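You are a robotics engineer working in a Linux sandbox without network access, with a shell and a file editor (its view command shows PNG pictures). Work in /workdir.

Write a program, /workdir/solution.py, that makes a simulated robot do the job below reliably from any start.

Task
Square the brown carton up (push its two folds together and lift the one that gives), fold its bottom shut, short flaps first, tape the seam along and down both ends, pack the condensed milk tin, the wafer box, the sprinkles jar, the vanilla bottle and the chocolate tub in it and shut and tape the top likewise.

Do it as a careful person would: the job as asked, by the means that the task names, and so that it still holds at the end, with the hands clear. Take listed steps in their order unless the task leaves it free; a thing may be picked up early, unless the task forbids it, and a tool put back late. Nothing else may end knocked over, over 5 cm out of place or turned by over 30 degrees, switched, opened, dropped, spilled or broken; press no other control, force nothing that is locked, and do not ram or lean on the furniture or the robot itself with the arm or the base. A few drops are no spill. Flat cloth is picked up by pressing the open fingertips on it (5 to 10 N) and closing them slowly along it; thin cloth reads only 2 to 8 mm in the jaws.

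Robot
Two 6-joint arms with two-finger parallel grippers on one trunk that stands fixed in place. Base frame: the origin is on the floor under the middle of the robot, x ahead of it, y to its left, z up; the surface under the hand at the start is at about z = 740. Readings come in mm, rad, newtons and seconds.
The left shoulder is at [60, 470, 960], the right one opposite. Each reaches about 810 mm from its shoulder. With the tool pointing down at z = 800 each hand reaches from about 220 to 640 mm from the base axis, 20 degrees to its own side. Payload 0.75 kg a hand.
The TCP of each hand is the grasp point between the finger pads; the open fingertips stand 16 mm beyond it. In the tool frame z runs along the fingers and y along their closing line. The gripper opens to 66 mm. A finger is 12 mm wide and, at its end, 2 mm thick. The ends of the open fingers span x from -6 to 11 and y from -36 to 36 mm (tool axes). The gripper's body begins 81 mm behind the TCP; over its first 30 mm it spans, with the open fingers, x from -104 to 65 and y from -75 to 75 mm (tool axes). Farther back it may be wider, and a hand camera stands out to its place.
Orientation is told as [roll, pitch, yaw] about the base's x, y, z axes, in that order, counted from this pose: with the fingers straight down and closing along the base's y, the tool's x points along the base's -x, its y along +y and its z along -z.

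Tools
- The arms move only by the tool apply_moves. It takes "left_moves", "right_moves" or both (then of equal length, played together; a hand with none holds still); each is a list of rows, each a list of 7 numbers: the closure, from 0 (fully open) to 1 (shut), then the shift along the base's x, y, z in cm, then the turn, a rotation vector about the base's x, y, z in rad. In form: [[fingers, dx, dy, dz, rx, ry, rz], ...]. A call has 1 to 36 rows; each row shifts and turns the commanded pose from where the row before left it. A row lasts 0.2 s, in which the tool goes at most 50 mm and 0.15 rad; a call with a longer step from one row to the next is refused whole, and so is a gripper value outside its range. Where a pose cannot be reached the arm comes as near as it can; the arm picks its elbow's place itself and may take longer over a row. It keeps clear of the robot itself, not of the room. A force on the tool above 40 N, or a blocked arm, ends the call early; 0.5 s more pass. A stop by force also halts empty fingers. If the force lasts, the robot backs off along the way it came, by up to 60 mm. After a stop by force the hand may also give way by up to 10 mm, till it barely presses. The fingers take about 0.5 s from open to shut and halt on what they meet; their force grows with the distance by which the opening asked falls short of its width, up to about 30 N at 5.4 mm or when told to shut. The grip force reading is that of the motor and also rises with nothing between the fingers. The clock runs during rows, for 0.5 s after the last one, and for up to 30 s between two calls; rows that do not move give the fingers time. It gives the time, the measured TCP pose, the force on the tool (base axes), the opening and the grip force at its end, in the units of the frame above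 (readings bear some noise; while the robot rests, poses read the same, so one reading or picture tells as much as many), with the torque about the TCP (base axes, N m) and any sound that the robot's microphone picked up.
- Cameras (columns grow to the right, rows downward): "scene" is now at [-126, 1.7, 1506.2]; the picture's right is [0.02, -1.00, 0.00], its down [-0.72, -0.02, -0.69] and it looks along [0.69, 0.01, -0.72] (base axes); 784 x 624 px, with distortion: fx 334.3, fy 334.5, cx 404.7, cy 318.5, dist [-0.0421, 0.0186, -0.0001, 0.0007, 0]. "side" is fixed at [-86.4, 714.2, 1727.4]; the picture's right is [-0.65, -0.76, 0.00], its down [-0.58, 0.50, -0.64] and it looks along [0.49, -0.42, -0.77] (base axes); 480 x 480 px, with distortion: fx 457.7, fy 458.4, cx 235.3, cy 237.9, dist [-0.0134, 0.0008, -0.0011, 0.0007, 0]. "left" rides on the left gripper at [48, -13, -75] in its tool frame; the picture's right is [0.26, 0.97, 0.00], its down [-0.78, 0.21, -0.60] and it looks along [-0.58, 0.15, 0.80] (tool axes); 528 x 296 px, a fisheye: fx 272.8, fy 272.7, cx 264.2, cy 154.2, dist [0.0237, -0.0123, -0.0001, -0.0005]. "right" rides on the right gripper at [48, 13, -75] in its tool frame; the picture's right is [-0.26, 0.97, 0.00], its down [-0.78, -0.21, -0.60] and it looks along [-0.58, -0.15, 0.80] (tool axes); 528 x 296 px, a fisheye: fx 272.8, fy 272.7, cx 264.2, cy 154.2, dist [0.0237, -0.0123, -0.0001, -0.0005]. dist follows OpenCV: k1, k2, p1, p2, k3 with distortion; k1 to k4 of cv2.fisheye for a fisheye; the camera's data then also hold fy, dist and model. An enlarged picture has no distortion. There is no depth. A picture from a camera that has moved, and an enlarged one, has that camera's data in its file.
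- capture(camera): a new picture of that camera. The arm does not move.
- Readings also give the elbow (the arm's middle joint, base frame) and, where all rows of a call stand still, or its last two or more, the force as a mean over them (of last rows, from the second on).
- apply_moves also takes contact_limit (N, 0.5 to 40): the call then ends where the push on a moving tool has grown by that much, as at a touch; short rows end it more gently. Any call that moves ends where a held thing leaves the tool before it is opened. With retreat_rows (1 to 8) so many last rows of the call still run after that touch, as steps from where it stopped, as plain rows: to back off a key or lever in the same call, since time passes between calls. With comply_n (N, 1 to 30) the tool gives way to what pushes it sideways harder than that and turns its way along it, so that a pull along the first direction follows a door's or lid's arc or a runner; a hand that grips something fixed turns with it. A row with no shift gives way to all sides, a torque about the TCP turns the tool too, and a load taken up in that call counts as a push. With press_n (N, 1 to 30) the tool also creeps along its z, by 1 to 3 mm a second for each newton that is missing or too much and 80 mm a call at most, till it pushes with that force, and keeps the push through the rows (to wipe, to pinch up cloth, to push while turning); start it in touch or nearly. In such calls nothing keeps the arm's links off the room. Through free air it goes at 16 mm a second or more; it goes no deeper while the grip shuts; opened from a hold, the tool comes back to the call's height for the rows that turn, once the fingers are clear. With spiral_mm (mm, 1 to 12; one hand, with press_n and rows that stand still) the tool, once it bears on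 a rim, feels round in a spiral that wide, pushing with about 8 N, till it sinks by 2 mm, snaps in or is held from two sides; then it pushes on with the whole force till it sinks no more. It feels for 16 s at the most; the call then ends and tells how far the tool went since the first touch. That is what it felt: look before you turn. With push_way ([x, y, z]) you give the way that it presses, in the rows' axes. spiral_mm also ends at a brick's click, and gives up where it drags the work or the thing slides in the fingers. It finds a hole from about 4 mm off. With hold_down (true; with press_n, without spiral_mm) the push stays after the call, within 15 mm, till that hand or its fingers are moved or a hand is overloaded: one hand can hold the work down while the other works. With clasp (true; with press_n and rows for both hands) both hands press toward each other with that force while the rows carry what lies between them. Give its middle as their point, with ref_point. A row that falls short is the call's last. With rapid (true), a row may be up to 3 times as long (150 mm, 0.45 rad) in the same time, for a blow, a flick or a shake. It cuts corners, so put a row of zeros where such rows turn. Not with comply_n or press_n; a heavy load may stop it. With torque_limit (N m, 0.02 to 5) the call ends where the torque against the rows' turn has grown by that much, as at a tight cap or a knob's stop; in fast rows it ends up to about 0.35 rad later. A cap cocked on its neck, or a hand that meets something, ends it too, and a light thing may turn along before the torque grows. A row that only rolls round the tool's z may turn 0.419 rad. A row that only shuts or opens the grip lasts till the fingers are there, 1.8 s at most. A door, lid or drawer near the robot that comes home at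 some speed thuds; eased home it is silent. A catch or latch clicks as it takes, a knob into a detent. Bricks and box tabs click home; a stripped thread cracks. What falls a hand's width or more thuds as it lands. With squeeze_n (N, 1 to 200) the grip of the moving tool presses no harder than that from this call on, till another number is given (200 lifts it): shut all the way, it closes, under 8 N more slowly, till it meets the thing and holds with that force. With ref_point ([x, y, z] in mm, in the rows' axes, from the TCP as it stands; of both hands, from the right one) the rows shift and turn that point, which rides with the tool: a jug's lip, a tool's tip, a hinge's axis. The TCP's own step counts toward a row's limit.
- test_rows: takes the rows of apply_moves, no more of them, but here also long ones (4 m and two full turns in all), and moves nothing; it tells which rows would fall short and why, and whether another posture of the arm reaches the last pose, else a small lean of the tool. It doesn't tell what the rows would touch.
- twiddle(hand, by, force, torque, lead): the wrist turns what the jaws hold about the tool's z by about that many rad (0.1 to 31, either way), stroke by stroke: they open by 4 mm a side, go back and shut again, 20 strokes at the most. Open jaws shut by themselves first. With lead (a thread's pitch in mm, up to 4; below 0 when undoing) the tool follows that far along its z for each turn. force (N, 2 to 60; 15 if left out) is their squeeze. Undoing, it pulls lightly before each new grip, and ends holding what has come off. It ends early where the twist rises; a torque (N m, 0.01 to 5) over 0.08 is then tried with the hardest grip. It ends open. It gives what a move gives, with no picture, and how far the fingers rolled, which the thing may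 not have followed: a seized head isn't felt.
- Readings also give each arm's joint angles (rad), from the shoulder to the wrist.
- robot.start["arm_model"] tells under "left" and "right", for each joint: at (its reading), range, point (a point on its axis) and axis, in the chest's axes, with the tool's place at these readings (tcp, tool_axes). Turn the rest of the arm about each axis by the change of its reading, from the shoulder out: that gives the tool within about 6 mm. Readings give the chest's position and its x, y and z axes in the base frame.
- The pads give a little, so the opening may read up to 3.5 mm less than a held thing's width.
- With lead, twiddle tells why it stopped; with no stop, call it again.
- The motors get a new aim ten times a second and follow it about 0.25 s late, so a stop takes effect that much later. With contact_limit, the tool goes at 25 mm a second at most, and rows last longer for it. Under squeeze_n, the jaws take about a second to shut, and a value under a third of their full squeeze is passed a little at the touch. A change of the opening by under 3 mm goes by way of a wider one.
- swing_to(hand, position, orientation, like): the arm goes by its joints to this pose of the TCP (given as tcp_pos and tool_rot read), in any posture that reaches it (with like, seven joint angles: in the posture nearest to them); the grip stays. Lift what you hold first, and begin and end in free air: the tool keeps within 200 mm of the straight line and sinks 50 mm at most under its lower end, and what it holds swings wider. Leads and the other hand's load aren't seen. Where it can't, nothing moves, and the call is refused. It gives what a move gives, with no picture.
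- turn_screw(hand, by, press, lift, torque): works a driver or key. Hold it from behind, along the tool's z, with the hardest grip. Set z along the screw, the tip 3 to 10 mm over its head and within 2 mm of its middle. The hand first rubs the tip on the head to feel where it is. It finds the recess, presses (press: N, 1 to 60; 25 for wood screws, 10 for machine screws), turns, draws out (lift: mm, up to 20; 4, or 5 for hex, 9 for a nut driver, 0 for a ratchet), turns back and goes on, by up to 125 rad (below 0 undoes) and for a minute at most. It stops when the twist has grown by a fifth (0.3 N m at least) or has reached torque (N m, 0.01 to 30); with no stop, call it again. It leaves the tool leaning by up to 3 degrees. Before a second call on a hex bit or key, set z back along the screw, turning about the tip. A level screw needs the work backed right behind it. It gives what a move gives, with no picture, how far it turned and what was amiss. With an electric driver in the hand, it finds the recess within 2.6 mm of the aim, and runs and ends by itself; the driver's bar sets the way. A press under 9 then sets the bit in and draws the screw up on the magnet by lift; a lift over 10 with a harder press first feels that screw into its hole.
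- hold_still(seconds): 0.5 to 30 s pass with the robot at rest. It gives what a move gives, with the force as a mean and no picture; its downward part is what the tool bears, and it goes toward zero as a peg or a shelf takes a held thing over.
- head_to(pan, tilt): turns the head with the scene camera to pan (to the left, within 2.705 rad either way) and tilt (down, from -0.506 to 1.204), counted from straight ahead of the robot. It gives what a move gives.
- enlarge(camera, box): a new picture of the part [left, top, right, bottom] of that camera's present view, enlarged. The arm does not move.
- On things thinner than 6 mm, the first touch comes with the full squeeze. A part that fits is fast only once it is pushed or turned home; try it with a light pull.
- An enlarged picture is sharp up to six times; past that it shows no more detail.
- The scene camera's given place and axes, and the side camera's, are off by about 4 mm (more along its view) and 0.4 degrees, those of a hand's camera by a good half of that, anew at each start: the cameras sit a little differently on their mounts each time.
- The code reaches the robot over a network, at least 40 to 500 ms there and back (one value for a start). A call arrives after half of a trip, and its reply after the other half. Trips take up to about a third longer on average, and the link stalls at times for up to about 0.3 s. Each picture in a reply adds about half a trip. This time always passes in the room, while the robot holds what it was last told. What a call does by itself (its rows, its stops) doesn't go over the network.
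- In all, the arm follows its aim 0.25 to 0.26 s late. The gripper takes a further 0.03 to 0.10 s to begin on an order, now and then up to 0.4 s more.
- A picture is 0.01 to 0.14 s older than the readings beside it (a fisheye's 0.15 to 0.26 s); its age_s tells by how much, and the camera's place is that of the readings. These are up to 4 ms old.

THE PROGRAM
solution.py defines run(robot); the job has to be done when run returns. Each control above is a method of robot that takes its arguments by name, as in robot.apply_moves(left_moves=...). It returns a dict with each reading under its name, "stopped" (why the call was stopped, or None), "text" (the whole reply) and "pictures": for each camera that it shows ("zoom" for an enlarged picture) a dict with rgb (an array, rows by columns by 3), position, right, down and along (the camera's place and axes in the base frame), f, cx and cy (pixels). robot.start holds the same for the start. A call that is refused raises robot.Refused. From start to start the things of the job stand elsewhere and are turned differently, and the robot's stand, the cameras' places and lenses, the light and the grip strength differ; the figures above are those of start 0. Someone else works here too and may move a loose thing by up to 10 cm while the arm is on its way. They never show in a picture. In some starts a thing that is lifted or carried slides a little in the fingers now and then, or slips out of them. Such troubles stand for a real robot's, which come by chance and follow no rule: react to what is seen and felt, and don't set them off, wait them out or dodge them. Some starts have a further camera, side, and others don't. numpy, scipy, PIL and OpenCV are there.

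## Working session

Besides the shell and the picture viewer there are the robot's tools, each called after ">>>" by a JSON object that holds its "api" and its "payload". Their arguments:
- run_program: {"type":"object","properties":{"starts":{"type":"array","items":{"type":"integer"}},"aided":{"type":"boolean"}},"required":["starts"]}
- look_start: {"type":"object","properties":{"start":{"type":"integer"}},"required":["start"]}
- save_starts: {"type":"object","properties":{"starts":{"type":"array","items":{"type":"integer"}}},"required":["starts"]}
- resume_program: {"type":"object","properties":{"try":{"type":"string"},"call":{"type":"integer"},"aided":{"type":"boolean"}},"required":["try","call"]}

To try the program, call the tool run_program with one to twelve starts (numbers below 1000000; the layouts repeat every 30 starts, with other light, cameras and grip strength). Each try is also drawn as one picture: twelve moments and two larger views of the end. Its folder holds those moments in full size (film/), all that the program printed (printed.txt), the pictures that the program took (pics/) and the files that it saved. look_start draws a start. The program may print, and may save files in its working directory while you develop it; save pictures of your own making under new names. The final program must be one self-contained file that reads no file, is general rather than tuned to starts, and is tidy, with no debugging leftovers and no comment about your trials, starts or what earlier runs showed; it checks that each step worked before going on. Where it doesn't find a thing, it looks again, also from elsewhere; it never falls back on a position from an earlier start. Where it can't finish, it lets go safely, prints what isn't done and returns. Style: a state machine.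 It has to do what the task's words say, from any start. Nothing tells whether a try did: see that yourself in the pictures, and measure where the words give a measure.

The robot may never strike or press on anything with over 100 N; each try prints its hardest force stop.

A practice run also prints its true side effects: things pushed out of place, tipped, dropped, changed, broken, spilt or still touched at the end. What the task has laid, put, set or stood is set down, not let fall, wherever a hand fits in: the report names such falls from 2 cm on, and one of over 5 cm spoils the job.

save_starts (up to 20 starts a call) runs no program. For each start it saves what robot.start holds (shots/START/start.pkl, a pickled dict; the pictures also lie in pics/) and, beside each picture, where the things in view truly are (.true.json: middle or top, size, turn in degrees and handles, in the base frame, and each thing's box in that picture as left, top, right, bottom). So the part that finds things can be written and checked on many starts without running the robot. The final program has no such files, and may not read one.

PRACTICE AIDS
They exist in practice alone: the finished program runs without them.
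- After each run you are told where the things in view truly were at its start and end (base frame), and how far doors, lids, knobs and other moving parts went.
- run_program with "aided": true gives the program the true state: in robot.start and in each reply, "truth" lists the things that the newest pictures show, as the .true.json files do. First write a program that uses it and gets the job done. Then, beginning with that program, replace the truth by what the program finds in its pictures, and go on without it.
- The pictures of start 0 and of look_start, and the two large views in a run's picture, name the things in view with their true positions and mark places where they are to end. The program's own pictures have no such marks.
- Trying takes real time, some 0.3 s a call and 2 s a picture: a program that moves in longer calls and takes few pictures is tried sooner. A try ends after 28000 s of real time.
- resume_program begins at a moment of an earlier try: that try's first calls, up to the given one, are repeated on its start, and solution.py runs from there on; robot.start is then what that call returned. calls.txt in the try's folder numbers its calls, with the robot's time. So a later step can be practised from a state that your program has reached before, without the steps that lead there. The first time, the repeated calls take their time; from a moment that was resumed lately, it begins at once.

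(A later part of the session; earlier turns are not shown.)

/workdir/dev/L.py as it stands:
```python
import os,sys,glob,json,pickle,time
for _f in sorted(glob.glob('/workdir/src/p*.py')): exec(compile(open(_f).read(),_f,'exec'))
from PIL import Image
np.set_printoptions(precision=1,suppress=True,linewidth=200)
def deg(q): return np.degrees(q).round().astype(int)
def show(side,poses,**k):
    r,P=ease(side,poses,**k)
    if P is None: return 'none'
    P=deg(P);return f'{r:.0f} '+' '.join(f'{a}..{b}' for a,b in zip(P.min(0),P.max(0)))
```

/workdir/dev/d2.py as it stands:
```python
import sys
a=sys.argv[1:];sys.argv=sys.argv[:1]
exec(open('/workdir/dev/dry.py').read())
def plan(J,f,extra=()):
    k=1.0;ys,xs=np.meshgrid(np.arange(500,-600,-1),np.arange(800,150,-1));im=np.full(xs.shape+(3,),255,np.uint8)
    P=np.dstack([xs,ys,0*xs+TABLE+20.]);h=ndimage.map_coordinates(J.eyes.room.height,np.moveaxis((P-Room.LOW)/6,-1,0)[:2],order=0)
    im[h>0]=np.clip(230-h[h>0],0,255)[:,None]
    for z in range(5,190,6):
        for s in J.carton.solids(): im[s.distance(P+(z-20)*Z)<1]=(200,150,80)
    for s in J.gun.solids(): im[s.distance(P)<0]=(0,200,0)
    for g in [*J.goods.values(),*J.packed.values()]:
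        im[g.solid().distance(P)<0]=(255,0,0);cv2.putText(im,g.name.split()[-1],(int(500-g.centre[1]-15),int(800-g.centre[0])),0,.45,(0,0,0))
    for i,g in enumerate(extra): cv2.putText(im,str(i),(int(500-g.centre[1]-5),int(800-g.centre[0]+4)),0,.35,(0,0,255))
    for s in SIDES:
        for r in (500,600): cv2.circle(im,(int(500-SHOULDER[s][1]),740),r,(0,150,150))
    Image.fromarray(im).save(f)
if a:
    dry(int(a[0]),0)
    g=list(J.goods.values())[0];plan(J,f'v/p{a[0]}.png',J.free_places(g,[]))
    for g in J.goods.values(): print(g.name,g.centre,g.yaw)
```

```bash
cd /workdir && cat src/p4.py; cat dev/mk dev/pr dev/ed.py dev/d3.py
```

```text
# ---------------------------------------------------------------- strokes

ROLLING_YAW = -65


def lying_point(carton, u, v, z):
    """A point over the table, from the middle of a lying carton's lowest wall: u toward its right fold and v toward its top."""
    return (carton.centre + (u - SHORT / 2 * cos(carton.corner)) * carton.a - v * carton.c) * LEVEL + (TABLE + z) * Z


def squaring_strokes(carton, height):
    """For each hand the phases of opening a flat carton; the right fingertip meets its fold at a height."""
    def left(u, z, tilt=24):
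        return placed(lying_point(carton, u, -43, z), tool_axes(lean(carton.a, tilt) - 0.15 * carton.c, -carton.a), TIP_EDGE)

    def right(u, z):
        return placed(lying_point(carton, u, -43, z), tool_axes(lean(-carton.a, 23) - 0.2 * carton.c, carton.a), TIP_EDGE)

    def opened(corner):
        slide, push = np.interp(corner, [40, 85], [0, 60]), np.interp(corner, [10, 28, 50], [14, 5, 1])
        radius, tilt = SHORT - np.interp(corner, [20, 50], [0, 1.5]), np.interp(corner, [40, 90], [24, 45])
        extra = np.interp(corner, [20, 50], [height - 10, 0])
        return (left(slide - LONG / 2 + push - BOARD * sin(corner), 10 * sin(tilt), tilt),
                right(slide + LONG / 2 + radius * cos(corner) - push, BOARD + extra + radius * sin(corner)))

    down = [(left(-111, 70), right(260, 80)), (left(-111, 15), right(260, 20)), (left(-110, 3), right(260, height)), (left(-105, 3), right(254, height))]
    phases = {
        'down': down,
        'push': [(left(-86, 3), right(236, height))] + [opened(corner) for corner in (4, 8, 12)],
        'lift': [opened(corner) for corner in range(16, 41, 4)],
        'open': [opened(corner) for corner in range(44, 97, 4)],
        'ease': [opened(corner) for corner in range(88, 39, -8)],
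        'off': [(left(-85, 70, 30), right(250, 130)), (left(-100, 200, 30), right(275, 200))],
        'lower': [opened(corner) for corner in (32, 24, 16, 8, 2)] + down[::-1],
    }
    return {name: dict(zip(SIDES, map(list, zip(*poses)))) for name, poses in phases.items()}


def joined(phases, *names):
    """For each hand one stroke through some phases, or through all."""
    return {side: sum((phases[name][side] for name in names or phases), []) for side in SIDES}


def standing_stroke(tube, target, swivel):
    """For the right hand the way to pinch an opened carton's upper flap, carry it upright and set it down."""
    def onto(depth, pitch, height):
        R = tool_axes(-tube.c * cos(pitch) - Z * sin(pitch), tube.a) @ turn(Y, -swivel)
        return placed(tube.flap(BACK, 0, FLAP - depth, height, -5), R)

    pinch = [onto(-4, 48, 60), onto(3, 48, 0), onto(27, 36, -6), onto(45, 20, 0)]
    down = [placed(target.flap(BACK, 0, FLAP - 45, along=-5) + height * Z, turn(target.a, tilt) @ leaning(-target.a, swivel))
            for height, tilt in ((35, 10), (15, 5), (0, 2))]
    if tube.c[2] > 0.5:
        pinch = [placed(tube.flap(BACK, tube.flaps[BACK], FLAP - depth, along=-5), leaning(-tube.a, swivel)) for depth in (-60, -10, 20, 45, 30, 10, 10)]
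        return pinch + down[1:]
    (p, R), half = pinch[-1], blend(pinch[-1], down[0], 0.4)
    return pinch + [(p + [20, 0, 130], turn(tube.a, 10) @ R), (half[0] * LEVEL + 1010 * Z, half[1])] + down


def finger(point, R, toward):
    """The pose of the open hand that brings to a point the tip of the finger on one side."""
    return (*placed(point, R, [5, np.sign(R[:, 1] @ toward) * 33, 16]), 0)


def clasping(side, centre, yaw, roll, pitch, push):
    """The pose of a hand that pushes so far into an end wall, rolled about the fingers and pitched down by a share."""
    sign = 1 if side == 'left' else -1
    line = heading(yaw if side == 'left' else ROLLING_YAW)
    R = turn(line, roll) @ tool_axes(sign * line, -sign * Z)
    upper = np.sign(R[2, 1]) if pitch else 0
    point = centre - sign * heading(yaw) * (LONG / 2 + BOARD - push) + 33 * abs(upper) * Z
    return (*placed(point, turn(np.cross(Z, sign * line), pitch * (28 if side == 'left' else 45)) @ R, [5, 33 * upper, 16]), 0)


def centring_strokes(carton, target):
    """For each hand the way to clasp the end walls, shift the carton over the table and let go."""
    start, end = (place.centre + (12.5 if carton.far_flaps else -12.5) * Z for place in (carton, target))
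    keys = [(start + 110 * Z, carton.yaw, -30), (start, carton.yaw, -20), (start, carton.yaw, 10),
            (end, target.yaw, 10), (end, target.yaw, -20), (end + 110 * Z, target.yaw, -35)]
    left = [[placed(centre + 25 * Z - heading(yaw) * (LONG / 2 + BOARD - push), leaning(heading(yaw), tilt)) for centre, yaw, push in keys]
            for tilt in (50, 44, 38)]
    return {'left': easiest('left', left), 'right': [clasping('right', centre, yaw, -90, 1, push) for centre, yaw, push in keys]}


def flipping_strokes(carton, target):
    """For each hand the ways to clasp the end walls, lift, roll the carton over, set it down and let go."""
    middle, yaw = (carton.centre + target.centre) / 2 * LEVEL + [-15, 50, 950], ROLLING_YAW
    start, end = carton.centre - 12.5 * Z, target.centre + 12.5 * Z
    phases = {
        'down': [(start + 110 * Z, carton.yaw, -90, 1, -30), (start, carton.yaw, -90, 1, -20)],
        'clasp': [(start, carton.yaw, -90, 1, 10)],
        'lift': [(start + 50 * Z, (carton.yaw + yaw) / 2, -90, 0.75, 10), (middle, yaw, -90, 0, 10)],
        'roll': [(middle, yaw, roll, 0, 10) for roll in range(-60, 91, 30)],
        'lower': [(end + 90 * Z, (target.yaw + yaw) / 2, 90, 0.75, 10), (end + 25 * Z, target.yaw, 90, 1, 10), (end, target.yaw, 90, 1, 10)],
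        'loose': [(end, target.yaw, 90, 1, -20)],
        'off': [(end + 90 * Z, target.yaw, 90, 1, -35)],
    }
    return {name: {side: [clasping(side, *key) for key in keys] for side in SIDES} for name, keys in phases.items()}


def taping_pose(carton, hold, a, c, slant):
    """The tool pose that brings the gun's roller to a point in the plane of the seam, the handle slanting ahead of upright."""
    x, (roller, angle) = -Z * cos(slant) + carton.a * sin(slant), hold
    return placed(carton.at(a, -3, c), np.column_stack([x, np.cross(-carton.b, x), -carton.b]) @ Gun.hold(angle), roller)


def tip_on_flap(carton, k, R, angle, radius, off, along=0.0):
    return placed(carton.flap(k, angle, radius, off, along), R)


def flap_axes(carton, k, swivel, tilt, roll):
    return leaning(turn(Z, swivel) @ -carton.wall(k)[1], tilt, roll)


def spreading_strokes(carton, flaps):
    """With shut fingers, from inside the carton, each hand bends a flap outward so far that it stays out of the way."""
    hands = {NEAR: (0, 35, 0), FAR: (0, 18, 90), BACK: (40, 38, 180), FRONT: (0, 18, 90)}
    keys = [(0, 120, -32), (0, 50, -30)] + [(angle, 52, np.interp(angle, [-70, -15], [-2, -16])) for angle in range(-15, -131, -15)]
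    keys += [(-130, 52, -2), (-90, 52, -14), (-60, 70, -40)]
    return {side: [tip_on_flap(carton, k, flap_axes(carton, k, *hands[k]), *key, -60 * (k >= BACK)) for key in keys] for side, k in zip(SIDES, flaps)}


def raising_strokes(carton, flaps):
    """With shut fingers, from under its edge, each hand brings a spread flap up."""
    hands, strokes = {NEAR: (0, 40, 0), FAR: (-20, 35, -90), BACK: (40, 40, 180), FRONT: (-10, 35, 0)}, {}
    for side, k in zip(SIDES, flaps):
        rest = carton.flaps[k]
        keys = [(rest, 125, -50), (rest, 110, 20), (rest, 62, 22)]
        keys += [(angle, 60, np.interp(angle, [-60, 0], [16, 3])) for angle in np.linspace(rest + 15, 20, 7)] + [(0, 62, 35), (0, 120, 45)]
        strokes[side] = [tip_on_flap(carton, k, flap_axes(carton, k, *hands[k]), *key, -60 * (k >= BACK)) for key in keys]
    return strokes


def sliding_strokes(carton, target, solids):
    """The places a flat carton passes on its way to a target, and the stroke of each hand that presses on it and drags it there."""
    def places(bulge):
        return [Carton.lying(*(carton.centre + t * (target.centre - carton.centre) + bulge * sin(180 * t))[:2],
                             carton.yaw + t * (target.yaw - carton.yaw)) for t in np.linspace(0, 1, 5)]

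    def room(way):
        return min(solid.distance(outline(place)).min() for solid in solids for place in way[1:-1])

    way = max((places(np.array([x, y, 0])) for x in (0, -20) for y in (0, 15, 30)), key=lambda way: min(room(way), 8))
    spots = {'left': [(u, v, tilt) for tilt in (15, 22, 30, 38) for u, v in ((-60, 0), (-75, -40), (-75, -95))],
             'right': [(u, v, tilt) for tilt in (10, 20) for u, v in ((95, 0), (95, 40), (130, 0))]}
    strokes = {}
    for side in SIDES:
        for u, v, tilt in spots[side]:
            points = [lying_point(place, u, v, 10 if side == 'left' else 13) for place in way]
            R = leaning(points[0] - SHOULDER[side], tilt)
            R = tool_axes(R[:, 2], -X) if side == 'right' else R
            strokes[side] = [placed(point, R) for point in [points[0] + 100 * Z, points[0] + 18 * Z] + points + [points[-1] + 100 * Z]]
            if ease(side, strokes[side])[0] > 15:
                break
    return way, strokes


def outline(carton):
    """Points all over a flat carton."""
    return np.array([lying_point(carton, u, v, 6) for u in np.linspace(-100, 250, 15) for v in np.linspace(-130, 130, 11)])


# The TCP and the tool axes in a good's own axes, the turn with which the hand comes onto the good, and its opening.
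Grip = namedtuple('Grip', 'point axes skew opening tilt')


def manners(good, most, cants=(0,)):
    """Tilts of the hand and, for a box, turns against its sides that the closing jaws take out; the plainest first."""
    skews = [(0, 0)] if good.kind.radius else list(itertools.product((0, 13, -13, 26, -26), cants))
    tilts = (0, 5, 10, 15, 22, 30, 40, 50, 60, 68) if good.stands else (30, 40, 50, 60, 68, 79, 90, 102, 114, 126, 138)
    found = [(tilt, *skew) for tilt in tilts if tilt <= most for skew in (skews if good.stands else [(0, 0)])]
    return sorted(found, key=lambda manner: np.abs(manner - X * min(most - 18, 90) * (not good.stands)) @ [1, 1.2, 2.5])


def grips(good, tilt, swivel, cant):
    ways = range(0, 360, 15) if good.kind.radius else (0, 180)
    for way, roll in itertools.product(ways, (0, 180) if tilt else (0,)):
        axes = leaning(heading(way), tilt, roll)
        point = (good.kind.height / 2 - good.kind.depth) * Z - 3 * axes[:, 0]
        point = point if good.stands else -8 * axes[:, 2] - 3 * axes[:, 0]
        yield Grip(point, axes, turn(Z, swivel) @ turn(X, cant), min(good.kind.width + 22 + abs(swivel) + abs(cant), 66), tilt)


def grip_pose(good, grip):
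    return good.centre + good.axes @ grip.point, good.axes @ grip.axes


def gripped(good, grip, pose):
    """A good where a hand at a pose holds it."""
    axes = pose[1] @ grip.axes.T
    return Good(good.name, pose[0] - axes @ grip.point, axes)


def taking_stroke(good, grip):
    p, R = grip_pose(good, grip)
    coming = good.axes @ grip.skew @ grip.axes
    return [(p - 50 * coming[:, 2] + 10 * Z, coming), (p, coming), (p + 20 * Z - 3 * coming[:, 2], coming)]


def setting_stroke(good, grip, height=60):
    p, R = grip_pose(good, grip)
    return [(p + height * Z, R), (p + 15 * Z, R), (p, R)]


def carrying_strokes(start, end):
    """Level ways from above one pose to above another, turning either way round; the lowest first."""
    spin = rotvec(end[1] @ start[1].T)
    for rise, way in itertools.product(range(0, 201, 20), (spin, spin - 2 * np.pi * unit(spin + 1e-9))):
        height = max(start[0][2], end[0][2]) + rise
        yield [((start[0] + t * (end[0] - start[0])) * LEVEL + height * Z, rotation(t * way) @ start[1]) for t in np.linspace(0, 1, 5)]


def held_balls(good, grip):
    """A gripped good as balls in tool axes."""
    kind = good.kind
    radius = kind.radius or kind.half[1]
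    centres = np.array([[x * (kind.half[0] - kind.half[1]), 0, z * (kind.height / 2 - radius + 4)] for x in (-1, 1) for z in (-1, 0, 1)])
    return np.column_stack([(centres - grip.point) @ grip.axes, np.full(len(centres), radius + 2)])


def hand_room(side, pose, solids, opening):
    local = hand_balls(side, opening)
    return Balls(pose[0] + local[:, :3] @ pose[1].T, local[:, 3]).clearance(solids)


def gap(good, solids):
    """The least distance of a good's sides from solids."""
    around = heading(np.arange(7.5, 360, 15))
    rim = around * good.kind.radius + np.clip(1.7 * around, -1, 1) * [*good.kind.half, 0]
    points = good.centre + np.vstack([rim + z * good.kind.height * Z for z in (-0.4, 0, 0.5)]) @ good.axes.T
    return min([solid.distance(points).min() for solid in solids], default=np.inf)
#!/usr/bin/env python3
# mk "python settings" [run markindex]
import sys,glob,base64,zlib,os
s=''.join(open(f).read() for f in sorted(glob.glob('/workdir/src/p*.py')))+open('/workdir/dev/wrap.py').read()
for a in sys.argv[1].split('@'): s+='\n'+(open('/workdir/dev/'+a).read() if a.endswith('.py') else a)+'\n'
if len(sys.argv)>2:
    a=sys.argv[2].split('_');r=glob.glob(f'/workdir/runs/{int(a[0]):03d}_'+(f'start{a[1]}' if a[1:] else '*'))[0];f=glob.glob(f'{r}/m{int(sys.argv[3]):02d}_*.pkl')[0];t=float(f[:-4].split('_')[-1])
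    s+=f'\nRESUME={base64.b64encode(zlib.compress(open(f,"rb").read()))!r}\n'
    L=[l.split() for l in open(r+'/calls.txt')]
    print(os.path.basename(r),os.path.basename(f),min(L,key=lambda l:abs(float(l[1])-t))[:3])
open('/workdir/solution.py','w').write(s)
#!/bin/bash
# pr run pattern starts...
r=$(printf %03d $1); p=$2; shift 2
for d in ${@:-$(ls -d /workdir/runs/${r}_* | sed 's/.*start//' | sort -n)}; do echo "== $d"; grep -v '^ *$' /workdir/runs/${r}_start$d/printed.txt | grep -E "$p" | sed 's/  */ /g' | cut -c1-200; done
import glob
def sub(a,b,n=1):
    hit=[f for f in glob.glob('/workdir/src/p*.py') if a in open(f).read()]
    assert len(hit)==1,(hit,a);s=open(hit[0]).read();assert n==0 or s.count(a)==n,(s.count(a),a);open(hit[0],'w').write(s.replace(a,b))
def between(a,b,new):
    hit=[f for f in glob.glob('/workdir/src/p*.py') if a in open(f).read()]
    assert len(hit)==1,(hit,a);s=open(hit[0]).read();assert s.count(a)==1,a;i=s.index(a);j=s.index(b,i+1) if b else len(s);open(hit[0],'w').write(s[:i]+new+s[j:])
import sys
a_=sys.argv[1:];sys.argv=sys.argv[:1]
exec(open('/workdir/dev/d2.py').read())
Eyes.aim=Eyes.shot=lambda *a:0;Eyes.carton=lambda s,e,*a:e.folded({k:-60 if e.flaps[k]<-30 else 0 for k in range(4)});Eyes.goods=Eyes.gun_at_hand=Eyes.gun=lambda s,g,*a:g;Eyes.at_hand=lambda s,a,g:g
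def cont(J0,tag,only=None):
    global J,NAME
    J=J0;r=J.arms.robot=Dry();r.q={s:J.arms[s].q for s in SIDES};J.arms.last=r.read();J.regrips=0
    for s in SIDES: J.arms[s].offset=np.zeros(6)
    for D in (J.goods,J.packed):
        for n,g in D.items(): D[n]=Good(n,g.centre,g.axes)
    state=J.pack;out=[];T0=time.time()
    globals()['print']=lambda *a,**k:out.append(f'{a[1][0]}-{a[2].split()[-1]}{a[3]}') if 'take' in a[0] else 0
    try:
      for _ in range(24):
        NAME=state.__name__
        if NAME in('centre','fold_short_flaps') or only in J.packed: break
        M.clear();state=state()
        w=[f'{k}{v:.0f}' for k,v in M.items() if (k in('room','goods','trunk','hands') and v<2 or k=='sing' and v<12 or k=='lim' and v<2.5)]
        if w or NAME=='fetch': out.append(NAME+'('+' '.join(w)+')')
      else: out.append('LOOP')
    except Trouble as e: out.append(f'FAIL {NAME} {e}')
    del globals()['print'];print(tag,*out,f'cpu{time.time()-T0:.0f}',flush=True)
for x in a_:
    if ':' in x: r,k=x.split(':');cont(mark(r,int(k)),x)
    else:
        rng=np.random.default_rng(int(x))
        for r in ('72_3','72_7','71_1','71_18','72_12'):
            ms=sorted(glob.glob(rdir(r)+'/m[0-9]*.pkl'));J=mark(r,rng.choice([k for k,f in enumerate(ms) if '_pack_' in f][:5]))
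            g=rng.choice([g for g in J.goods.values() if g.kind.radius])
            while 1:
                n=Good(g.name,[*(g.centre[:2]+rng.normal(0,50,2)),TABLE+g.kind.radius],turn(Z,rng.uniform(0,360))@turn(Y,90))
                if gap(n,J.around(g.name)[1:])>3 and n.centre[0]>235: break
            J.goods[g.name]=n;cont(J,f'{r} {g.name.split()[-1]}{I(n.centre[:2])}{n.yaw:.0f}',g.name)
```

```bash
cd /workdir && dev/pr 73 'take .* wafer' ; for s in 16 17 19 20 22 24 25; do echo == $s; grep -o 'box@[^t]*t[0-9]*' runs/073_start$s/log.txt | uniq | tr '\n' ' ' | cut -c1-600; done; cat dev/S.py
```

```text
== 14
 take left wafer box 0 [ 0.3 -0.3] held 0.32 [1.1 2. ]1 make_room t125 
== 16
 take left wafer box 22 [1.7 1. ] held 0.24 [-7.6 4.7]4 make_room t161 box[1 11 0]t0
== 17
 take left wafer box 5 [1.4 0. ] held 0.25 [-1.3 -0.3]28 pack t702 
 take right wafer box 0 [0.6 0. ] held 0.38 [0.3 1.6] packed 0.40 [0.7 1. ]29 pack t734 
== 19
 take left wafer box 10 [1.3 1.3] held 0.29 [-1.3 0.6]29 pack t617 
 take right wafer box 10 [0.7 1. ] held 0.36 [-1.3 -1.3] packed 0.33 [-1.8 -1.4]30 pack t645 
== 20
 take left wafer box 10 [1.6 0.7] held 0.25 [-3. 1.7]3 make_room t186 box[-4 -8 6]t10
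 take left wafer box 5 [-4. -3.3]27 pack t605 box[-2 6 6]t10
 take left wafer box 5 [-4.1 -3.2]28 pack t616 box[-2 6 6]t10
 take left wafer box 5 [-4. -3.7]29 pack t627 box[-2 7 6]t10
 take left wafer box 5 [-4.3 -3.1]30 pack t638 box[-2 7 6]t10
 take left wafer box 5 [-4.1 -3.9]31 pack t650 box[-2 7 6]t10
 take left wafer box 5 [-4.3 -3.1]32 pack t661 box[-2 6 6]t10
 take left wafer box 5 [-4. -3.7]33 pack t672 box[-2 6 6]t10
 take left wafer box 5 [-3.6 -3.3]34 pack t683 box[-2 6 6]t10
 take left wafer box 5 [-4. -4.]35 pack t695 box[-2 7 6]t10
 take left wafer box 5 [-4.6 -3.1]36 pack t706 box[-1 6 6]t10
 take left wafer box 5 [-4. -3.7]37 pack t717 box[-2 6 6]t10
 take left wafer box 5 [-4. -3.7]38 pack t728 box[-2 6 6]t10
 take left wafer box 5 [-4.4 -2.9]39 pack t739 box[-2 6 6]t10
 take left wafer box 5 [-4.4 -2.9]40 pack t750 box[-2 6 6]t10
 take left wafer box 5 [-4. -3.3]41 pack t762 box[-2 7 6]t10
 take left wafer box 5 [-4. -3.3]42 pack t773 box[-2 6 6]t10
 take left wafer box 5 [-4.1 -3.2]43 pack t784 box[-2 6 6]t10
 take left wafer box 5 [-4. -3.4]44 pack t795 box[-2 6 6]t10
 take left wafer box 5 [-4. -3.7]45 pack t806 box[-2 7 6]t10
 take left wafer box 5 [-4.3 -3.7]46 pack t818 box[-1 7 6]t10
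 take left wafer box 5 [-4. -3.7]47 pack t829 box[-2 6 6]t10
 take left wafer box 5 [-4. -3.3]48 pack t840 box[-2 6 6]t10
== 22
 take left wafer box 22 [2.3 0. ] held 0.26 [-2.7 -2. ]27 pack t618 
 take right wafer box 10 [0.3 1. ] held 0.31 [-1.2 -2.7] packed 0.32 [-6. -2.3]28 pack t652 
== 24
 take left wafer box 0 [1.5 0.1] held 0.27 [0. 0.6]2 make_room t161 
 take left wafer box 0 [1.3 0.3] held 0.31 [-0.6 1.2]31 pack t926 
 take right wafer box 10 [0. 0.] held 0.31 [-0.3 -2. ] packed 0.29 [-1.6 -1. ]32 pack t960 
== 25
 take left wafer box 0 [ 0.3 -0.7] held 0.36 [0.3 1.6]1 make_room t145 
 take right wafer box 10 [ 0.7 -0.3] held 0.42 [-1.3 -4.3] packed 0.50 [ 2.3 -2.7]24 pack t576 
== 16
box@[-5 4 -6]t3 box@[-6 4 -5]t2 
== 17
box@[1 1 -4]t0 box@[1 2 -3]t0 box@[0 1 -4]t1 box@[0 0 -1]t0 box@[0 1 -2]t0 box@[0 1 -1]t0 
== 19
box@[0 1 -4]t0 box@[0 2 -3]t0 box@[-1 2 -3]t0 box@[0 1 -3]t0 box@[2 2 -2]t0 box@[3 2 3]t1 box@[3 1 2]t1 box@[4 1 2]t0 
== 20
box@[-3 1 0]t3 box@[-3 1 -1]t7 box@[-2 1 -1]t7 box@[-4 1 -2]t8 
== 22
box@[-3 0 -1]t0 box@[-2 1 0]t1 box@[-1 1 1]t1 box@[-1 2 1]t1 box@[4 3 -2]t1 box@[5 3 -3]t2 box@[6 4 -2]t2 
== 24
box@[1 0 -3]t1 box@[0 0 -4]t0 box@[1 0 -3]t0 box@[0 1 -4]t0 box@[0 1 -3]t0 box@[0 0 -3]t0 box@[-1 1 -3]t0 box@[2 1 0]t0 box@[4 2 0]t1 box@[5 2 7]t1 box@[6 2 5]t0 
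== 25
box@[0 2 0]t1 box@[-2 1 0]t1 box@[-1 1 0]t1 box@[-2 -1 -2]t1 box@[-2 -1 -1]t1 box@[-1 -1 -1]t1 box@[-1 0 -1]t0 
exec(open('/workdir/dev/L.py').read())
exec(open('/workdir/dev/wrap.py').read().split('_sv=Eyes')[0])
def mv(d):
    v=View.__new__(View);v.__dict__.update(d);return v
SS=(1,2,4,8,9,13,15,18,19,21,23,29)
def load(s):
    D=pickle.load(open(f'/workdir/runs/064_start{s}/survey.pkl','rb'))
    D['native']=mv(D['native']);D['scene']=[mv(d) for d in D['scene']];D['wrist']=[(a,q,mv(d)) for a,q,d in D['wrist']];return D
def sheet(ims,cols,f='/workdir/v/a.jpg',w=None):
    ims=[np.asarray(i) for i in ims];ims=[np.dstack([i]*3) if i.ndim==2 else i for i in ims];ims=[np.clip(i,0,255).astype(np.uint8) for i in ims]
    if w: ims=[cv2.resize(i,(w,int(i.shape[0]*w/i.shape[1])),interpolation=cv2.INTER_AREA) for i in ims]
    H,W=max(i.shape[0] for i in ims),max(i.shape[1] for i in ims);R=(len(ims)+cols-1)//cols;o=np.zeros((R*H,cols*W,3),np.uint8)
    for k,i in enumerate(ims): o[k//cols*H:k//cols*H+i.shape[0],k%cols*W:k%cols*W+i.shape[1]]=i
    Image.fromarray(o).save(f,quality=90)
def loadc(s):
    D=load(s);m,o,se,sh=pickle.load(open(f'/workdir/v/cal{s}.pkl','rb'))
    R=D['native'].axes;SEAT.update(se)
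    D['scene']=[v.carried((D['native'].place,R),(D['native'].moved(m['scene']).place,D['native'].moved(m['scene']).axes)) for v in D['scene']]
    D['wrist']=[(a,q+o[a],v.moved(m[a]).carried(forward(a,q,NOMINAL),forward(a,q+o[a]))) for a,q,v in D['wrist']]
    return D
def sights(D):
    rest=[body(s,postures(s,REST[s],TOOL_DOWN)[0]) for s in SIDES]
    return [Sight(v,rest+TRUNK[:1]) for v in D['scene']],[Sight(v,[fingers(a,q,66)]) for a,q,v in D['wrist']]
def fingers(side,q,opening):
    p,R=forward(side,q)[:2];l=hand_balls(side,opening)[len(PALM)+1:];return Balls(p+l[:,:3]@R.T,l[:,3])
def dots(v,P,im=None,k=2,col=(0,255,0)):
    im=cv2.resize(v.rgb,None,fx=k,fy=k,interpolation=cv2.INTER_CUBIC) if im is None else im
    for p in (v.project(P)+.5)*k-.5: cv2.circle(im,tuple(np.clip(p,-99,9999).round().astype(int).tolist()),1,col,-1)
    return im
def cdots(S,c,im=None,k=2,col=(0,0,255)):
    e,_,b=board_edges(c);return dots(S.view,e[S.shows(e[:,0],b),0],im,k,col)

def rdir(a):
    a=str(a).split('_');return glob.glob(f'/workdir/runs/{int(a[0]):03d}_'+(f'start{a[1]}' if a[1:] else '*'))[0]
def mark(r,k):
    J,name,se,GA[:]=undump(open(sorted(glob.glob(rdir(r)+'/m[0-9]*.pkl'))[k],'rb').read(),None);SEAT.update(se);return J
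def looks(r): return [undump(open(f,'rb').read(),None) for f in sorted(glob.glob(rdir(r)+'/look*.pkl'))]
def hands(r):
    K='view screens side pose opening T state carton gun goods packed carried GA fn'.split()
    return [dict(zip(K,undump(open(f,'rb').read(),None)),f=f) for f in sorted(glob.glob(rdir(r)+'/hand*.pkl'))]
def pic(f):
    d=json.load(open(f.rsplit('.',1)[0]+'.json'));d['rgb']=np.array(Image.open(f).convert('RGB'));return View(d)
def strips(d):
    fs=sorted(glob.glob(d+'/pics/*zoom*.[pj][np]g'))[:4];SEAT.update(dict.fromkeys(SIDES,NOMINAL))
    rest=[body(s,postures(s,REST[s],TOOL_DOWN)[0]) for s in SIDES]
    return [Sight(pic(f),rest+TRUNK[:1]) for f in fs] if len(fs)==4 else None
```

```bash
cd /workdir && cat dev/d2.py; ls runs/073_start17/*.jpg; dev/pr 73 'TROUBLE|tape|centre' 17; grep -n ' tape ' runs/073_start17/log.txt | cut -c1-170 | tail -22
```

```text
import sys
a=sys.argv[1:];sys.argv=sys.argv[:1]
exec(open('/workdir/dev/dry.py').read())
def plan(J,f,extra=()):
    k=1.0;ys,xs=np.meshgrid(np.arange(500,-600,-1),np.arange(800,150,-1));im=np.full(xs.shape+(3,),255,np.uint8)
    P=np.dstack([xs,ys,0*xs+TABLE+20.]);h=ndimage.map_coordinates(J.eyes.room.height,np.moveaxis((P-Room.LOW)/6,-1,0)[:2],order=0)
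    im[h>0]=np.clip(230-h[h>0],0,255)[:,None]
    for z in range(5,190,6):
        for s in J.carton.solids(): im[s.distance(P+(z-20)*Z)<1]=(200,150,80)
    for s in J.gun.solids(): im[s.distance(P)<0]=(0,200,0)
    for g in [*J.goods.values(),*J.packed.values()]:
        im[g.solid().distance(P)<0]=(255,0,0);cv2.putText(im,g.name.split()[-1],(int(500-g.centre[1]-15),int(800-g.centre[0])),0,.45,(0,0,0))
    for i,g in enumerate(extra): cv2.putText(im,str(i),(int(500-g.centre[1]-5),int(800-g.centre[0]+4)),0,.35,(0,0,255))
    for s in SIDES:
        for r in (500,600): cv2.circle(im,(int(500-SHOULDER[s][1]),740),r,(0,150,150))
    Image.fromarray(im).save(f)
if a:
    dry(int(a[0]),0)
    g=list(J.goods.values())[0];plan(J,f'v/p{a[0]}.png',J.free_places(g,[]))
    for g in J.goods.values(): print(g.name,g.centre,g.yaw)
runs/073_start17/a00_trouble.jpg
runs/073_start17/a01_trouble.jpg
runs/073_start17/a02_finish.jpg
== 17
14 check_tape t366 C[405 -172 871] y-48 th87 f[89 89 52 45]
 hold 0.46 [ 0.5 -1.3 -14.5] 56 gun@[2 -2 -4] r0 r217 tape t413 C[406 -175 871] y-48 th87 f[90 90 90 90] gun@[1 2 -4]
 r0 r3 r4 r0 r1 r0snap18 tape_seam t454 C[406 -175 871] y-48 th87 f[90 90 90 90] gun@[4 -3 -6]
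 tape seen 0.53 [54 53 52 53 54] 1.0
 tape seen 0.53 [52 53 56 56 59] 1.0
20 check_tape t483 C[406 -175 871] y-48 th87 f[90 90 90 90]
41 check_tape t996 C[399 -169 797] y-45 th93 f[88 88 41 32]
 TROUBLE tape stopped in row 4 (right hand): the arm was blocked; the commanded pose is now the measured one box[7 1 0]t0 jar[4 3 0]t0 gun@[6 2 -4]
44 tape t1047 C[403 -169 797] y-42 th92 f[90 90 90 90] box[7 1 0]t0 jar[4 3 0]t0 gun@[6 2 -4]
46 check_tape t1085 C[403 -169 798] y-40 th90 f[85 90 40 41] box[7 1 0]t0 jar[4 3 0]t0
 TROUBLE tape stopped in row 4 (right hand): the arm was blocked; the commanded pose is now the measured one tin[3 -7 0]t0 box[9 0 0]t0 jar[5 2 0]t0 bottle[1 -4 0]t0 gun@[1 2 -5]
49 tape t1141 C[404 -171 797] y-42 th92 f[90 90 90 90] tin[3 -7 0]t0 box[9 0 0]t0 jar[5 2 0]t0 bottle[1 -4 0]t0 gun@[1 2 -5]
51 check_tape t1180 C[404 -171 798] y-39 th90 f[85 90 40 41] tin[3 -7 0]t0 box[9 0 0]t0 jar[5 2 0]t0 bottle[2 -5 0]t0
52 centre t1201 C[394 -183 797] y-50 th92 f[88 88 41 41] tin[-9 -11 0]t0 box[-8 -15 0]t0 jar[-5 -19 0]t0 bottle[-1 -10 0]t0 tub[-1 -14 0]t0
53 check_tape t1201 C[394 -183 797] y-50 th92 f[88 88 41 41] tin[-9 -11 0]t0 box[-8 -15 0]t0 jar[-5 -19 0]t0 bottle[-1 -10 0]t0 tub[-1 -14 0]t0
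 hold 0.47 [ 6. -1.4 -17.1] 57 gun@[7 -1 -5] r0 r3snap56 tape t1261 C[395 -186 797] y-49 th92 f[90 90 90 90] tin[-8 -15 0]t0 box[-6 -17 0]t0 jar[-4 -20 0]t0 bottle[-1 -13 0]t0 tub[0 -16 0]t0 gun@[10 0
 r0 r3 r4 r0 r0 r1snap57 tape_seam t1302 C[395 -185 797] y-49 th92 f[90 90 90 90] tin[-8 -15 0]t0 box[-6 -17 0]t0 jar[-4 -20 0]t0 bottle[-1 -13 0]t0 tub[-1 -16 0]t0 gun@[9 -4 -8]
 tape seen -0.00 [0 0 0 0 0] 1.0
59 check_tape t1320 C[395 -184 797] y-47 th90 f[85 85 40 35] tin[-8 -15 0]t0 box[-6 -17 0]t0 jar[-4 -20 0]t0 bottle[-1 -13 0]t0 tub[-1 -16 0]t0
 hold 0.45 [ -1.2 -0.8 -13.8] 55 gun@[0 -2 -4] r0 r3snap62 tape t1383 C[396 -188 797] y-49 th92 f[90 90 90 90] tin[-7 -17 0]t0 box[-6 -20 0]t0 jar[-4 -23 0]t0 bottle[-1 -15 0]t0 tub[0 -19 0]t0 gun@[0 
 r0 r3 r4 r0 r2snap r0snap63 tape_seam t1424 C[396 -188 797] y-49 th92 f[90 90 90 90] tin[-7 -18 0]t0 box[-6 -20 0]t0 jar[-4 -23 0]t0 bottle[-1 -16 0]t0 tub[0 -19 0]t0 gun@[3 -3 -5]
 tape seen 0.53 [54 53 53 53 52] 1.0
 tape seen 0.57 [56 57 57 56 59] 1.0
65 check_tape t1450 C[396 -188 797] y-49 th92 f[90 90 90 90] tin[-7 -18 0]t0 box[-6 -20 0]t0 jar[-4 -23 0]t0 bottle[-1 -16 0]t0 tub[0 -19 0]t0
124:395 tape r:e[0 -1 -4] o22 C[405 -175 871] y-48 th87 f[90 90 90 90] gun@[1 2 -3]
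125:404 tape r:e[2 0 -4] o22 C[405 -175 871] y-48 th87 f[90 90 90 90] gun@[2 -1 -4]
126:409 tape r:e[0 0 2] o22 C[405 -176 871] y-48 th87 f[90 90 90 90] gun@[2 -2 -4]
127:413 tape r:e[2 0 -2] o23 C[406 -175 871] y-48 th87 f[90 90 90 90] gun@[1 2 -4]
349:1033 tape r:e[1 -2 -1] o22 C[403 -169 797] y-42 th93 f[90 90 90 90] box[7 2 0]t0 jar[4 3 0]t0 gun@[1 3 -3]
350:1040 tape r:e[1 -1 -4] o22 C[403 -169 797] y-42 th93 f[90 90 90 90] box[7 1 0]t0 jar[4 3 0]t0 gun@[2 -3 -5]
351:1045 tape r:e[0 0 -15] o22 C[403 -169 797] y-42 th92 f[90 90 90 90] box[7 1 0]t0 jar[4 3 0]t0 gun@[6 -2 -5]
352:1047 tape r:e[-5 -6 -92] o23 C[403 -169 797] y-42 th92 f[90 90 90 90] box[7 1 0]t0 jar[4 3 0]t0 gun@[6 2 -4]
375:1127 tape r:e[-2 -1 -3] o22 C[405 -170 797] y-42 th92 f[90 90 90 90] tin[3 -6 0]t0 box[9 0 0]t0 jar[5 2 0]t0 bottle[1 -4 0]t0 gun@[1 3 -2]
376:1129 tape r:e[1 -1 -3] o22 C[405 -170 797] y-42 th92 f[90 90 90 90] tin[3 -6 0]t0 box[9 0 0]t0 jar[5 2 0]t0 bottle[1 -4 0]t0 gun@[1 1 -4]
377:1135 tape r:e[0 0 -4] o22 C[404 -171 797] y-42 th92 f[90 90 90 90] tin[3 -6 0]t0 box[9 0 0]t0 jar[5 2 0]t0 bottle[1 -4 0]t0 gun@[2 -2 -5]
378:1140 tape r:e[0 -1 -19] o22 C[404 -171 797] y-42 th92 f[90 90 90 90] tin[3 -7 0]t0 box[9 0 0]t0 jar[5 2 0]t0 bottle[1 -4 0]t0 gun@[3 -1 -5]
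379:1141 tape r:e[-4 -7 -96] o23 C[404 -171 797] y-42 th92 f[90 90 90 90] tin[3 -7 0]t0 box[9 0 0]t0 jar[5 2 0]t0 bottle[1 -4 0]t0 gun@[1 2 -5]
405:1244 tape r:e[0 1 -2] o22 C[396 -185 797] y-49 th92 f[90 90 90 90] tin[-8 -14 0]t0 box[-6 -16 0]t0 jar[-4 -20 0]t0 bottle[-1 -12 0]t0 tub[0 -15 0]t0 gun@[0 2 -4]
406:1252 tape r:e[0 -1 -3] o22 C[395 -185 797] y-48 th92 f[90 90 90 90] tin[-8 -14 0]t0 box[-6 -17 0]t0 jar[-4 -20 0]t0 bottle[-1 -12 0]t0 tub[0 -16 0]t0 gun@[7 -2 -6]
407:1257 tape r:e[0 0 0] o22 C[395 -185 797] y-48 th92 f[90 90 90 90] tin[-8 -14 0]t0 box[-6 -17 0]t0 jar[-4 -20 0]t0 bottle[-1 -13 0]t0 tub[0 -16 0]t0 gun@[7 -2 -5]
408:1261 tape r:e[1 1 0] o22 C[395 -186 797] y-49 th92 f[90 90 90 90] tin[-8 -15 0]t0 box[-6 -17 0]t0 jar[-4 -20 0]t0 bottle[-1 -13 0]t0 tub[0 -16 0]t0 gun@[10 0 -5]
440:1366 tape r:e[1 -3 -2] o22 C[396 -188 797] y-49 th92 f[90 90 90 90] tin[-7 -17 0]t0 box[-6 -19 0]t0 jar[-4 -23 0]t0 bottle[-1 -15 0]t0 tub[0 -18 0]t0 gun@[1 3 -1]
441:1374 tape r:e[0 -2 -3] o22 C[396 -188 797] y-49 th92 f[90 90 90 90] tin[-7 -17 0]t0 box[-6 -19 0]t0 jar[-4 -23 0]t0 bottle[-1 -15 0]t0 tub[0 -19 0]t0 gun@[1 -1 -4]
442:1379 tape r:e[1 1 3] o22 C[396 -188 797] y-49 th92 f[90 90 90 90] tin[-7 -17 0]t0 box[-6 -20 0]t0 jar[-4 -23 0]t0 bottle[-1 -15 0]t0 tub[0 -19 0]t0 gun@[1 -2 -4]
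443:1383 tape r:e[0 0 -1] o23 C[396 -188 797] y-49 th92 f[90 90 90 90] tin[-7 -17 0]t0 box[-6 -20 0]t0 jar[-4 -23 0]t0 bottle[-1 -15 0]t0 tub[0 -19 0]t0 gun@[0 2 -3]
```

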